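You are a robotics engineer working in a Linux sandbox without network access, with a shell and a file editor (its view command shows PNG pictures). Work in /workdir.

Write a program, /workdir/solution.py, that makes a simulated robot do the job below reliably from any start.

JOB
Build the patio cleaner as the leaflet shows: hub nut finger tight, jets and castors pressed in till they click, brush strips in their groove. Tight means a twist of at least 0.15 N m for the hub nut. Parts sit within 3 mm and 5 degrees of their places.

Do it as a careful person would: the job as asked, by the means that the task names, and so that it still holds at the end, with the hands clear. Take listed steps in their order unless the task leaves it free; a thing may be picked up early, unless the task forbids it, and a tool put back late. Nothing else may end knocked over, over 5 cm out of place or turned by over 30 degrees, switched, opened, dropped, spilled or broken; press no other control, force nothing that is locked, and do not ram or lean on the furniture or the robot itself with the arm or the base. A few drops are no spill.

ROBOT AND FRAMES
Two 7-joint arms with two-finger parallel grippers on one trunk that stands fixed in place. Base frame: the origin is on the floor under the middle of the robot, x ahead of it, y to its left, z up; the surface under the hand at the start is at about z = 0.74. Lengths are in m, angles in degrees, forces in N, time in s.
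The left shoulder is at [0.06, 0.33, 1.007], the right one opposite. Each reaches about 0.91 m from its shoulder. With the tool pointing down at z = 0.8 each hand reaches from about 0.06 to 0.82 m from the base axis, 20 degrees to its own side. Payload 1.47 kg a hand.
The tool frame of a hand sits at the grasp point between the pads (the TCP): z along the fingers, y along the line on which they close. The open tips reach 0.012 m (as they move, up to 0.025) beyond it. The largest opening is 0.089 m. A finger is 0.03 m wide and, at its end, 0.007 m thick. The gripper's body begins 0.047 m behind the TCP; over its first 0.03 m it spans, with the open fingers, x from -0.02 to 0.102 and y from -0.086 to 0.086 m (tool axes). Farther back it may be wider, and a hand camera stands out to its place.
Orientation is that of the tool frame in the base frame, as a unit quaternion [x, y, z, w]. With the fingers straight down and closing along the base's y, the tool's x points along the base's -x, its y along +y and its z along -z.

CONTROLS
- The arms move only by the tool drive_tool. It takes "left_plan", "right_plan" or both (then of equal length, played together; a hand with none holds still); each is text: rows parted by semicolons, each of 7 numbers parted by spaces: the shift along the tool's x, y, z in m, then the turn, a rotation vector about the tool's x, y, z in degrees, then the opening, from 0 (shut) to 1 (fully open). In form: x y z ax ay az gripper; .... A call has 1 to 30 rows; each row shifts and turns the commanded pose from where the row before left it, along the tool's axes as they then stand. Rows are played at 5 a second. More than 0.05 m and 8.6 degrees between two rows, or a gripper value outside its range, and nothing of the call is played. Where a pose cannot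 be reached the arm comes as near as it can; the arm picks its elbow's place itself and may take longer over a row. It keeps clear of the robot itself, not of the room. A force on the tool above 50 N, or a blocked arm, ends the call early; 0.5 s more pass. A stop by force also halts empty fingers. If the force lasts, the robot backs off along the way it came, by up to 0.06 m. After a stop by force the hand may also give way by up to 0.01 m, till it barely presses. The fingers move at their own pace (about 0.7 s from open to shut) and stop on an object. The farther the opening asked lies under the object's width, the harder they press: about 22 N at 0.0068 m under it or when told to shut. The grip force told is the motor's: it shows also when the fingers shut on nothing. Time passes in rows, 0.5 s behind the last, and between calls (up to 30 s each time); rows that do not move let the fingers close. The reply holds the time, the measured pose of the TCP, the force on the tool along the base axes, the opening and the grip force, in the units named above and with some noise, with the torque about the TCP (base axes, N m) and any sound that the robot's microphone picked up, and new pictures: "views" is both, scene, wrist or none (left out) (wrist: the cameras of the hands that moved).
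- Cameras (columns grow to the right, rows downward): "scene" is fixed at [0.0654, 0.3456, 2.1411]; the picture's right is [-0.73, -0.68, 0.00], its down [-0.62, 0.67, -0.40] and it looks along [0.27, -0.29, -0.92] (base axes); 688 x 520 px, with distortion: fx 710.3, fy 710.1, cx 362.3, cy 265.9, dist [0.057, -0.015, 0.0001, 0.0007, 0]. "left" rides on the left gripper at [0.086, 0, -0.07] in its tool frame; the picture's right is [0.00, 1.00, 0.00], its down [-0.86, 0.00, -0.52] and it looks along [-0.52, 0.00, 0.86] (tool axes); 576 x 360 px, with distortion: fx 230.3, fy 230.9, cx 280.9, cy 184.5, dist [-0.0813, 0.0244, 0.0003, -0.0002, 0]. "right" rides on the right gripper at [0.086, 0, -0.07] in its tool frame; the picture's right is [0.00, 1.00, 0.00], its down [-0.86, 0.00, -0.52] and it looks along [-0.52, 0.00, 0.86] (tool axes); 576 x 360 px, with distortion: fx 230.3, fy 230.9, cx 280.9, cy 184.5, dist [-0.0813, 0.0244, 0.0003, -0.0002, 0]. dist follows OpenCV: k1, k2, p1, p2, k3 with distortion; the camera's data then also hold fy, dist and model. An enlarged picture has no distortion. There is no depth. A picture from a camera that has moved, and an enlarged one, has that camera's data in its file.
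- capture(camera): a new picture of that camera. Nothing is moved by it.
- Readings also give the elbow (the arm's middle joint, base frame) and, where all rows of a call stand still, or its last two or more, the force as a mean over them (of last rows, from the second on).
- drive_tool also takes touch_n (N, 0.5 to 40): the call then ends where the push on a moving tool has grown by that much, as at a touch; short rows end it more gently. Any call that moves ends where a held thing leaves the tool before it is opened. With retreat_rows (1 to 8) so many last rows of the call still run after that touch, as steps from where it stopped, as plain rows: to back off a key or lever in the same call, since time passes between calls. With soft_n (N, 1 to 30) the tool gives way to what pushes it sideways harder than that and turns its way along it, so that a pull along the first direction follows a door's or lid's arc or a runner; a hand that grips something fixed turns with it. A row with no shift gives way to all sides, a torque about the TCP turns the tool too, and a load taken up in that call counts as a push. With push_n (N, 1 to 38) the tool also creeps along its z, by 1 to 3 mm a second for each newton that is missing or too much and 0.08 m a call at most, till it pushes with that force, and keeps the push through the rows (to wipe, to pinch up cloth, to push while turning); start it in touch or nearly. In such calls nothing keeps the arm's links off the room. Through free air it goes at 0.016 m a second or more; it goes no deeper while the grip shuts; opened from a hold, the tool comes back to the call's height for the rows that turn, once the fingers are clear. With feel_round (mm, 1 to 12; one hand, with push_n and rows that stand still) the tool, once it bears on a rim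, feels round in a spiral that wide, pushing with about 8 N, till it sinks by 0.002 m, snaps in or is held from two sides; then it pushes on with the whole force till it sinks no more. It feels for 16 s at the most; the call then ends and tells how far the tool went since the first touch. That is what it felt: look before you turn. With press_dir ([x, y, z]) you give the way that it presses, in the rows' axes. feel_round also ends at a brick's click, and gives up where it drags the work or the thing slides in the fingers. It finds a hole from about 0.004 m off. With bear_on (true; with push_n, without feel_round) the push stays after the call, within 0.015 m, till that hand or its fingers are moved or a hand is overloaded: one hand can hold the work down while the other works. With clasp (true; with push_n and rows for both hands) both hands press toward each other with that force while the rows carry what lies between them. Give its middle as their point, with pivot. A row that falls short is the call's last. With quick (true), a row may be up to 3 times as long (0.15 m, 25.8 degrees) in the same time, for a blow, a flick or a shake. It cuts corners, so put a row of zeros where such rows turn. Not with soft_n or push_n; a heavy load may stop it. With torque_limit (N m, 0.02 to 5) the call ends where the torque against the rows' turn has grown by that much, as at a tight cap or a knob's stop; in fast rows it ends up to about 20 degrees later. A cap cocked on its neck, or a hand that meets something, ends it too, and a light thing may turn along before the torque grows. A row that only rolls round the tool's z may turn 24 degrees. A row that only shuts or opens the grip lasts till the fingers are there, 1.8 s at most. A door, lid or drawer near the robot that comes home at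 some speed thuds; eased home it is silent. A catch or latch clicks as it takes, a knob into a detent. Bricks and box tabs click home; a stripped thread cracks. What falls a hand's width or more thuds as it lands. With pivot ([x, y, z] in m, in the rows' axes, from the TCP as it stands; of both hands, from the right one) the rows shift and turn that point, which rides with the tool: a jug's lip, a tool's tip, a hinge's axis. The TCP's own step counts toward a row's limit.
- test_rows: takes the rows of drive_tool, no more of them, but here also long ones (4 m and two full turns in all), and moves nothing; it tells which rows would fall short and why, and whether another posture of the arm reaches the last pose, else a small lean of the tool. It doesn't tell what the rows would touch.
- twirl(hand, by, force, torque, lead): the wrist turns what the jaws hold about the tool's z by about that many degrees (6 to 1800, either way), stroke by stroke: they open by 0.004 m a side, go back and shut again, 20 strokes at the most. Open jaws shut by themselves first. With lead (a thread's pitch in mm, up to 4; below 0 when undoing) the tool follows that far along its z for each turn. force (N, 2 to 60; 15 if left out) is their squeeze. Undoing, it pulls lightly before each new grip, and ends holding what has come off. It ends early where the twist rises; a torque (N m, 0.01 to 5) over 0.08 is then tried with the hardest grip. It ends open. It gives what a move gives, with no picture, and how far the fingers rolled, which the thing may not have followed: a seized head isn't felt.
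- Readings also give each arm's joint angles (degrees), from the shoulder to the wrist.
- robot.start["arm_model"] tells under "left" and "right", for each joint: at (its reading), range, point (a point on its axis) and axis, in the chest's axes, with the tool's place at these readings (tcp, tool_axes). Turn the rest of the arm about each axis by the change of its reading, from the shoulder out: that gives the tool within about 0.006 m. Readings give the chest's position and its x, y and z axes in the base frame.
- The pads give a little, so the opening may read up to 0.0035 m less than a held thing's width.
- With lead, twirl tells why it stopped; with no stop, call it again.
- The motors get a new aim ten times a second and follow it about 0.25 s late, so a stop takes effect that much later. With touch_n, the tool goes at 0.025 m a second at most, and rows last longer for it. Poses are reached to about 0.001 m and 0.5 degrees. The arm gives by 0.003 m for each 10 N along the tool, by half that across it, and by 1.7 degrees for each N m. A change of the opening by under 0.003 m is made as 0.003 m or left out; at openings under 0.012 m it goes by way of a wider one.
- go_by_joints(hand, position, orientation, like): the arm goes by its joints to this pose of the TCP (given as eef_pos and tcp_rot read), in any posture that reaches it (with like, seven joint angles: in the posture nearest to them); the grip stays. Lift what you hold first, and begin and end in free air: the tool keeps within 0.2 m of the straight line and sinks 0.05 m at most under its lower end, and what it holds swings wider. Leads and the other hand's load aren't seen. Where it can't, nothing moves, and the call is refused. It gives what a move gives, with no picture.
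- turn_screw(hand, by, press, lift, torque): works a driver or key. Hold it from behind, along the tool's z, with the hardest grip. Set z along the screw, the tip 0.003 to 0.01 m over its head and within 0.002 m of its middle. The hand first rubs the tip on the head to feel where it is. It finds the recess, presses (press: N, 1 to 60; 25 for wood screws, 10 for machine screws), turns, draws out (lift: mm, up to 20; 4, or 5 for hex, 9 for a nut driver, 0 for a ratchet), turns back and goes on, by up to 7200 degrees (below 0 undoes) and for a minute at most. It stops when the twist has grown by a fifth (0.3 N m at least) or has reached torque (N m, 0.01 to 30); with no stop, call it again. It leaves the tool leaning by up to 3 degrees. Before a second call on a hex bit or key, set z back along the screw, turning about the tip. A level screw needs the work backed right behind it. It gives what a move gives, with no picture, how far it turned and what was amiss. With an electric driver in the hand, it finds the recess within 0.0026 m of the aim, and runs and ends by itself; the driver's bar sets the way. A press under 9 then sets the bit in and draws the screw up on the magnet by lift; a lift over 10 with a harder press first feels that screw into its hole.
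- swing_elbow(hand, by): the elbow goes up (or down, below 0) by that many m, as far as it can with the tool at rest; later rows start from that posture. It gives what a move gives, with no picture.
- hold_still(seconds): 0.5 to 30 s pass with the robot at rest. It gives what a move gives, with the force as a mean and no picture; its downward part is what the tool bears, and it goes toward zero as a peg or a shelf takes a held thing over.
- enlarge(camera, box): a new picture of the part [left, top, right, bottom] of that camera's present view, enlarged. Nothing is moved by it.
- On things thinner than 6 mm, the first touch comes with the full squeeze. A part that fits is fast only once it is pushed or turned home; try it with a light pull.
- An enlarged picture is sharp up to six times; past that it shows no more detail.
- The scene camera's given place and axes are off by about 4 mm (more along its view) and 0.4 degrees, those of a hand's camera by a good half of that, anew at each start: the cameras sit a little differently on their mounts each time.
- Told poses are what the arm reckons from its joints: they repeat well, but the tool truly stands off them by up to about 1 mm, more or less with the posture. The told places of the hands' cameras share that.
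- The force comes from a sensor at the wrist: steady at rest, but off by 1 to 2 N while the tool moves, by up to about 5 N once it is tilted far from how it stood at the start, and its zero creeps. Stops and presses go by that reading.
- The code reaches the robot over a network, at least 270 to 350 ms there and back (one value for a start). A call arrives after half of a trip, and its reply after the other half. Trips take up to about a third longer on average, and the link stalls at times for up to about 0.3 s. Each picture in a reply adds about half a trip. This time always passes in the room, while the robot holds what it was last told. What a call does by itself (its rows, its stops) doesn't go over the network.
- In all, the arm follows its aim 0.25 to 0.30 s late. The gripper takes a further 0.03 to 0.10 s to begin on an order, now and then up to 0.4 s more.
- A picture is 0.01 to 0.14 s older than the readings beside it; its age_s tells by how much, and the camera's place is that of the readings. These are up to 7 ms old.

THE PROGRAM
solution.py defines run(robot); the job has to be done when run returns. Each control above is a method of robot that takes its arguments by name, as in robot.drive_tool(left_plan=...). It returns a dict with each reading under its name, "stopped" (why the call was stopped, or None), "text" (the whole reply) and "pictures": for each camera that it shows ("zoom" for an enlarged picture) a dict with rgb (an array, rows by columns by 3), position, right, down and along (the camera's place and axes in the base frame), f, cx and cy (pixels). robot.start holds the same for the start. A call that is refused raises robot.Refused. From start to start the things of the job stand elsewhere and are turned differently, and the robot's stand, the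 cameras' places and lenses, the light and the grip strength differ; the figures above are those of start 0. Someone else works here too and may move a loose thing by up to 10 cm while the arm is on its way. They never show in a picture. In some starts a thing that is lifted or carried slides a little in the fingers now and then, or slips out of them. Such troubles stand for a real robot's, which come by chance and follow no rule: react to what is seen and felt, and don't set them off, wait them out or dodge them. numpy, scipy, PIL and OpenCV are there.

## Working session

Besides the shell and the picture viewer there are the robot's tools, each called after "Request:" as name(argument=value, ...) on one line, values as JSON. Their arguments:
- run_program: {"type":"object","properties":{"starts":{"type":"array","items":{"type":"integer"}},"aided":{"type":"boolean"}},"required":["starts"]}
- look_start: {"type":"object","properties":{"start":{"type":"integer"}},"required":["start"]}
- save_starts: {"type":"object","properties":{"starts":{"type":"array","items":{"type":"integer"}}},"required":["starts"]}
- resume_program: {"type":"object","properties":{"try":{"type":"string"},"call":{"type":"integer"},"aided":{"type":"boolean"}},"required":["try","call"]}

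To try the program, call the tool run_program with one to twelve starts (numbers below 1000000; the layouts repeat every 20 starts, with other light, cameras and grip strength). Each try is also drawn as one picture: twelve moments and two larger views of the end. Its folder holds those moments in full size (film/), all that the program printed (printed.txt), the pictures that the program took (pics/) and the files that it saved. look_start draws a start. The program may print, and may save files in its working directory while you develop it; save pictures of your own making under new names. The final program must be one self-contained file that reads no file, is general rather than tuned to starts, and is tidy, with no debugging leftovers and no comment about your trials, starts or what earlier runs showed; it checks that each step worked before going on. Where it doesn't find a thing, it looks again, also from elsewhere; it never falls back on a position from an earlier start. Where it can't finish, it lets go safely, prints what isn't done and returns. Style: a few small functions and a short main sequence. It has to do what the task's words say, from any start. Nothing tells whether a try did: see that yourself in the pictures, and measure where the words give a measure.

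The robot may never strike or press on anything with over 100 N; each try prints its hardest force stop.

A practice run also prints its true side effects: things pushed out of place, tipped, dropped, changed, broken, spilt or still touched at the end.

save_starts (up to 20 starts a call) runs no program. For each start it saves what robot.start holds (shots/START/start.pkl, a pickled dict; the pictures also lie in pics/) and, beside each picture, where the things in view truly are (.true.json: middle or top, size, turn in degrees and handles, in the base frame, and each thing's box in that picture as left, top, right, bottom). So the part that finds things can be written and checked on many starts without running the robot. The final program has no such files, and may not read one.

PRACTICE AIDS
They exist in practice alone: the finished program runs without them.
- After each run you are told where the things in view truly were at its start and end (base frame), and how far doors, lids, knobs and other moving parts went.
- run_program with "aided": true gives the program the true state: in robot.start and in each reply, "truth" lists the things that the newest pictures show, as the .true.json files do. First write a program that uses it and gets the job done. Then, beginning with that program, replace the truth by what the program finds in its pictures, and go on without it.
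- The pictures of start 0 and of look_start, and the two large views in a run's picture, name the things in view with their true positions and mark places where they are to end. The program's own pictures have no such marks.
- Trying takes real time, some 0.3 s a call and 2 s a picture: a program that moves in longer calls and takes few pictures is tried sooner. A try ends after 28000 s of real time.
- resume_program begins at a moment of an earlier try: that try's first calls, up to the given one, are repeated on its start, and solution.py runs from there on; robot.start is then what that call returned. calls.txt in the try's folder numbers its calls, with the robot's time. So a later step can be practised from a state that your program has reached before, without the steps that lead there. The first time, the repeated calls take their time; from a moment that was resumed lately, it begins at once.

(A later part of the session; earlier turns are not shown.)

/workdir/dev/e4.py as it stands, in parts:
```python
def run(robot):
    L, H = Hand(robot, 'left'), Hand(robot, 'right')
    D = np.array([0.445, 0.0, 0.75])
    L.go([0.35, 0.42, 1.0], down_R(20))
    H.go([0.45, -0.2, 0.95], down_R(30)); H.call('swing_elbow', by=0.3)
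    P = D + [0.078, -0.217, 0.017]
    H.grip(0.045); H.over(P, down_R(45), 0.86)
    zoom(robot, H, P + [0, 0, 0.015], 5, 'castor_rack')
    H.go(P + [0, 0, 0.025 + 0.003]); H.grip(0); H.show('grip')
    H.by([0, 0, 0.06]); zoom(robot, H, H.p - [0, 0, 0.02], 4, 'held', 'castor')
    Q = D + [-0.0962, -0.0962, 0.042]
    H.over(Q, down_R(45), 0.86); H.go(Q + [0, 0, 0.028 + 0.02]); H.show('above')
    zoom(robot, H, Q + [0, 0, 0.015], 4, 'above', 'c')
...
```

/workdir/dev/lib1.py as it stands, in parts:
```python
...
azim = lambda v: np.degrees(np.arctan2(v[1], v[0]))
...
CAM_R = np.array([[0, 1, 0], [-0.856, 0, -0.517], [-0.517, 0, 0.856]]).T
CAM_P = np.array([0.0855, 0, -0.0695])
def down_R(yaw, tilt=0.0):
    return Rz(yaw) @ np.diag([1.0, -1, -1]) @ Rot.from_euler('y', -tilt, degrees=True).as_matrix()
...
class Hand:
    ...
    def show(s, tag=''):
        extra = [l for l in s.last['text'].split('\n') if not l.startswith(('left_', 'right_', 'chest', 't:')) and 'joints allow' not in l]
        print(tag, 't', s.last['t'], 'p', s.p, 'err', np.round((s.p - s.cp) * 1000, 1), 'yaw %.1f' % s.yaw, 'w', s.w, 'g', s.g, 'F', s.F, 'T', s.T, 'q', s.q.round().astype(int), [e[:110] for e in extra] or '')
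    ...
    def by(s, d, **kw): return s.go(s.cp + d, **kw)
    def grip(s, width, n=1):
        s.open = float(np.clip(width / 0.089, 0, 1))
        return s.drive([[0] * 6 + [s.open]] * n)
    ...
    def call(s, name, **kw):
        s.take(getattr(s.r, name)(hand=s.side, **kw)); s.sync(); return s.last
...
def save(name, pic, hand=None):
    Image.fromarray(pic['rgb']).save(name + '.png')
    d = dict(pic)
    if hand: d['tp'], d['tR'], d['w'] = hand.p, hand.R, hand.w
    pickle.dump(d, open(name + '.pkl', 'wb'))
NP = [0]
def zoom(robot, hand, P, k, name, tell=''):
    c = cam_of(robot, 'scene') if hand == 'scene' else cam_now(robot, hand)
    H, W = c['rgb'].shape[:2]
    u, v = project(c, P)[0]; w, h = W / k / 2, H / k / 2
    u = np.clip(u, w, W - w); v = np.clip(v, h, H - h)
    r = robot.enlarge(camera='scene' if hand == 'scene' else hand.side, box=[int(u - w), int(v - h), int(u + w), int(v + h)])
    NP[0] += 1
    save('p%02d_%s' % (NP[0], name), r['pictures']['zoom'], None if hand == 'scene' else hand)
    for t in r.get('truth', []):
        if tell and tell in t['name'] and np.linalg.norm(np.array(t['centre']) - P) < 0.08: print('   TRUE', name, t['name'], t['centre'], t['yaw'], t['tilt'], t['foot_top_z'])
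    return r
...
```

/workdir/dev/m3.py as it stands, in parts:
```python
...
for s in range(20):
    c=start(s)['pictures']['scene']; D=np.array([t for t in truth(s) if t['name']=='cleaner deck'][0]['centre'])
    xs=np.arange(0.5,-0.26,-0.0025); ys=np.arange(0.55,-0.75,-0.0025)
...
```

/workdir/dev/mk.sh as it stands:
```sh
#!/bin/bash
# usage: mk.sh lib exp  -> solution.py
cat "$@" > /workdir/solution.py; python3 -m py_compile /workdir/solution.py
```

View /workdir/pics/a.png

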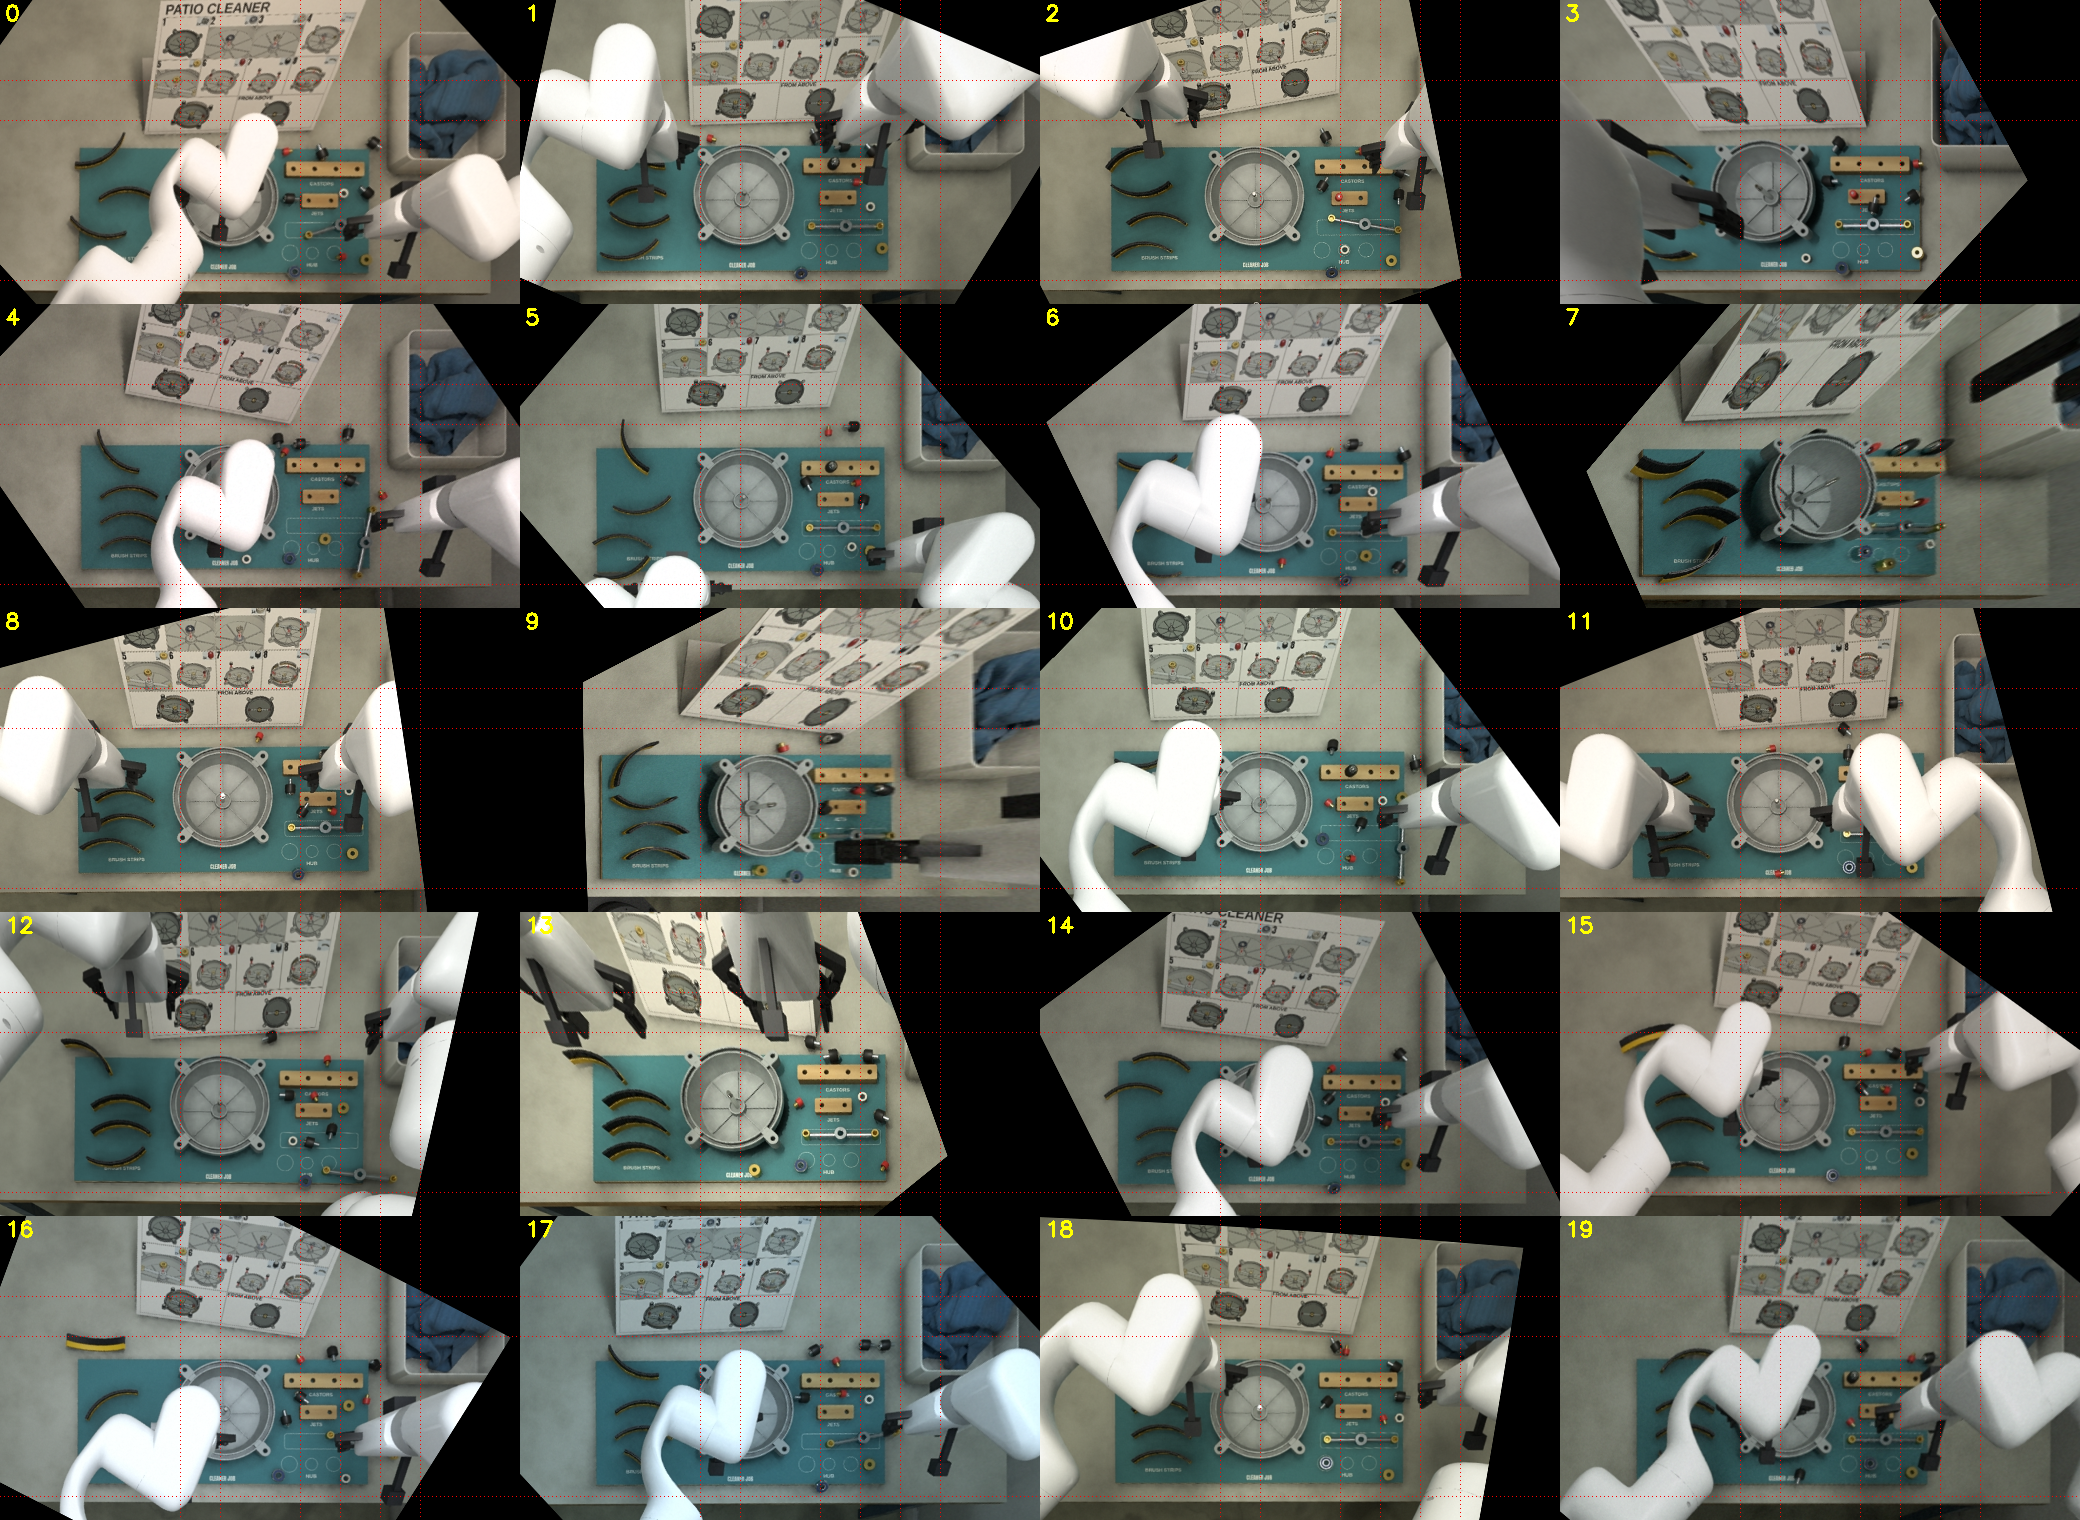

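```bash
cd /workdir; python3 - <<'E'
import re
s=open('dev/lib1.py').read()
s=s.replace("""    save('p%02d_%s' % (NP[0], name), r['pictures']['zoom'], None if hand == 'scene' else hand)""","""    r['pictures']['zoom']['truth'] = r.get('truth')
    save('p%02d_%s' % (NP[0], name), r['pictures']['zoom'], None if hand == 'scene' else hand)""")
s=s.replace("if not l.startswith(('left_', 'right_', 'chest', 't:')) and 'joints allow' not in l]","if not l.startswith(('chest', 't:')) and l.split(':')[0].split('_', 1)[-1] not in ('eef_pos', 'tcp_rot', 'ft_force', 'torque', 'grip_width', 'gripper_force', 'joint angles', 'elbow') and 'joints allow' not in l]")
s+='''
def reach(H, p, R):
    z = R[:, 2]; d = p - H.shoulder; u = d - z * (d @ z); u /= np.linalg.norm(u)
    return np.linalg.norm(d - 0.2468 * z - 0.076 * u)
def view(H, P, dist, yaw, tilt, off=0.0):
    """pose with P on the camera ray that is off degrees above the optical axis"""
    R = down_R(yaw, tilt)
    ray = R @ CAM_R @ [0, -np.sin(np.radians(off)), np.cos(np.radians(off))]
    return np.array(P) - dist * ray - R @ CAM_P, R
def shot(robot, H, box, name):
    r = robot.enlarge(camera=H.side, box=box) if box else robot.capture(camera=H.side)
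    p = r['pictures']['zoom' if box else H.side]; p['truth'] = r.get('truth'); NP[0] += 1
    save('p%02d_%s' % (NP[0], name), p, H); return r
'''
open('dev/lib1.py','w').write(s)
E
cat > dev/e5.py <<'E'

def run(robot):
    L, H = Hand(robot, 'left'), Hand(robot, 'right')
    T = {}
    def note(r):
        for t in r.get('truth') or []:
            if 'cleaner' in t['name']: T[t['name']] = t
        return r
    def go(A, p, R):
        A.go(p, R)
        if np.linalg.norm(A.p - p) > 0.005: A.show('SHORT %.3f' % reach(A, p, R))
    PL, PR = np.array([0.25, 0.55, 1.0]), np.array([0.25, -0.55, 1.0])
    L.go(PL, down_R(50)); L.call('swing_elbow', by=0.3)
    H.call('swing_elbow', by=0.3)
    go(H, *view(H, [0.5, -0.02, 0.75], 0.48, 0, -18, 13)); H.call('swing_elbow', by=0.3)
    note(shot(robot, H, None, 'wide'))
    D = np.array(T['cleaner deck']['centre']); D[2] = 0.75
    things = []
    def tiles(A, ys):
        for i, y in enumerate(ys):
            for x in (-0.09, 0.14)[::1 - 2 * (i % 2)]:
                go(A, *view(A, D + [x, y, 0], 0.33, 0, -18, 13))
                r = shot(robot, A, [137, 35, 425, 215], 'tile')
                for t in r['truth']:
                    if 'cleaner' not in t['name'] and not any(t['centre'] == o['centre'] for o in things): things.append(t)
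    def calib(A):
        az = azim(D - A.shoulder)
        for dy, tilt in ((-100, 0), (0, -25), (100, 0)):
            go(A, *view(A, D + [0, 0, 0.04], 0.26, az + dy, tilt, 13))
            shot(robot, A, [109, 15, 453, 230], 'cal_' + A.side)
    def hover(A, P, name, yaw=None, k=4):
        az = azim(P - A.shoulder) if yaw is None else yaw
        for tilt in (0, -15, -30, -40):
            R = down_R(az, tilt); p = P - R[:, 2] * 0.02 + [0, 0, 0.065]
            if reach(A, p, R) < 0.62: break
        A.go([*A.cp[:2], max(A.cp[2], 0.86)]); A.go([*p[:2], 0.86], R); go(A, p, R)
        r = zoom(robot, A, P, k, name)
        c = [t for t in r['truth'] if name in t['name']]
        return min(c, key=lambda t: np.linalg.norm(t['centre'] - P)) if c else None
    def carry(A, t, name, dia):
        P = np.array(t['centre']); yaw = None
        if name == 'strip':
            P[:2] += 0.0121 * np.array([np.cos(np.radians(t['yaw'] + 90)), np.sin(np.radians(t['yaw'] + 90))])
        if name in ('strip', 'bar'):
            az = azim(P - A.shoulder); yaw = az + (t['yaw'] - az + 90) % 180 - 90
        t2 = hover(A, np.array(t['centre']), name, yaw, 4 if yaw is None else 1.5)
        if t2 is None or np.linalg.norm(np.subtract(t2['centre'], t['centre'])) > 0.003: print('MOVED', name, t['centre'], t2 and t2['centre']); return
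        if t['tilt'] > 3 or abs(A.cR[2, 2]) < 0.99: return
        z = t['foot_top_z'][0] + 0.027 + (0.011 if name == 'strip' else 0)
        A.grip(dia + 0.016); A.go([*P[:2], z + 0.03]); A.go([*P[:2], z], touch_n=6)
        if A.last['stopped']: print('BUMP', name); A.by([0, 0, 0.07]); return
        A.grip(0); p0, R0 = A.cp, A.cR
        rel0 = A.R.T @ (np.array(t['centre']) - A.p); out = []
        for i, q in enumerate([[*P[:2], 0.86], [*D[:2], 0.87], [*P[:2], 0.86]]):
            A.go(q)
            r = zoom(robot, A, A.p - [0, 0, 0.025], 3 if yaw is None else 1.3, name + '_held')
            c = [u for u in r['truth'] if name in u['name']]
            if not c: out.append('unseen w %.4f' % A.w); continue
            u = min(c, key=lambda t: np.linalg.norm(t['centre'] - A.p))
            out.append('%s y%d t%d w%.1f' % (np.round((A.R.T @ (np.array(u['centre']) - A.p) - rel0) * 1000).astype(int), u['yaw'] - t['yaw'], u['tilt'], A.w * 1000))
        print('carry', name, ' | '.join(out))
        A.go(p0 + [0, 0, 0.012]); A.go(p0, touch_n=4); A.grip(dia + 0.016); A.by([0, 0, 0.07])
    calib(H); tiles(H, (0, -0.28))
    for t in things:
        if t['name'].split()[-1] in ('castor', 'jet'): hover(H, np.array(t['centre']), t['name'].split()[-1])
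    for name, dia in (('bearing', 0.032), ('sleeve', 0.022), ('nut', 0.028), ('bar', 0.029)):
        for t in things:
            if name in t['name']: carry(H, t, name, dia)
    H.by([0, 0, 0.1]); H.go(PR, down_R(-50))
    things.clear()
    L.go([0.4, 0.3, 1.0], down_R(0)); calib(L); tiles(L, (0.28,))
    for t in things:
        if 'strip' in t['name']: carry(L, t, 'strip', 0.008)
    print('end', L.q, H.q)
E
dev/mk.sh dev/lib1.py dev/e5.py
```

```text
(no output)
```

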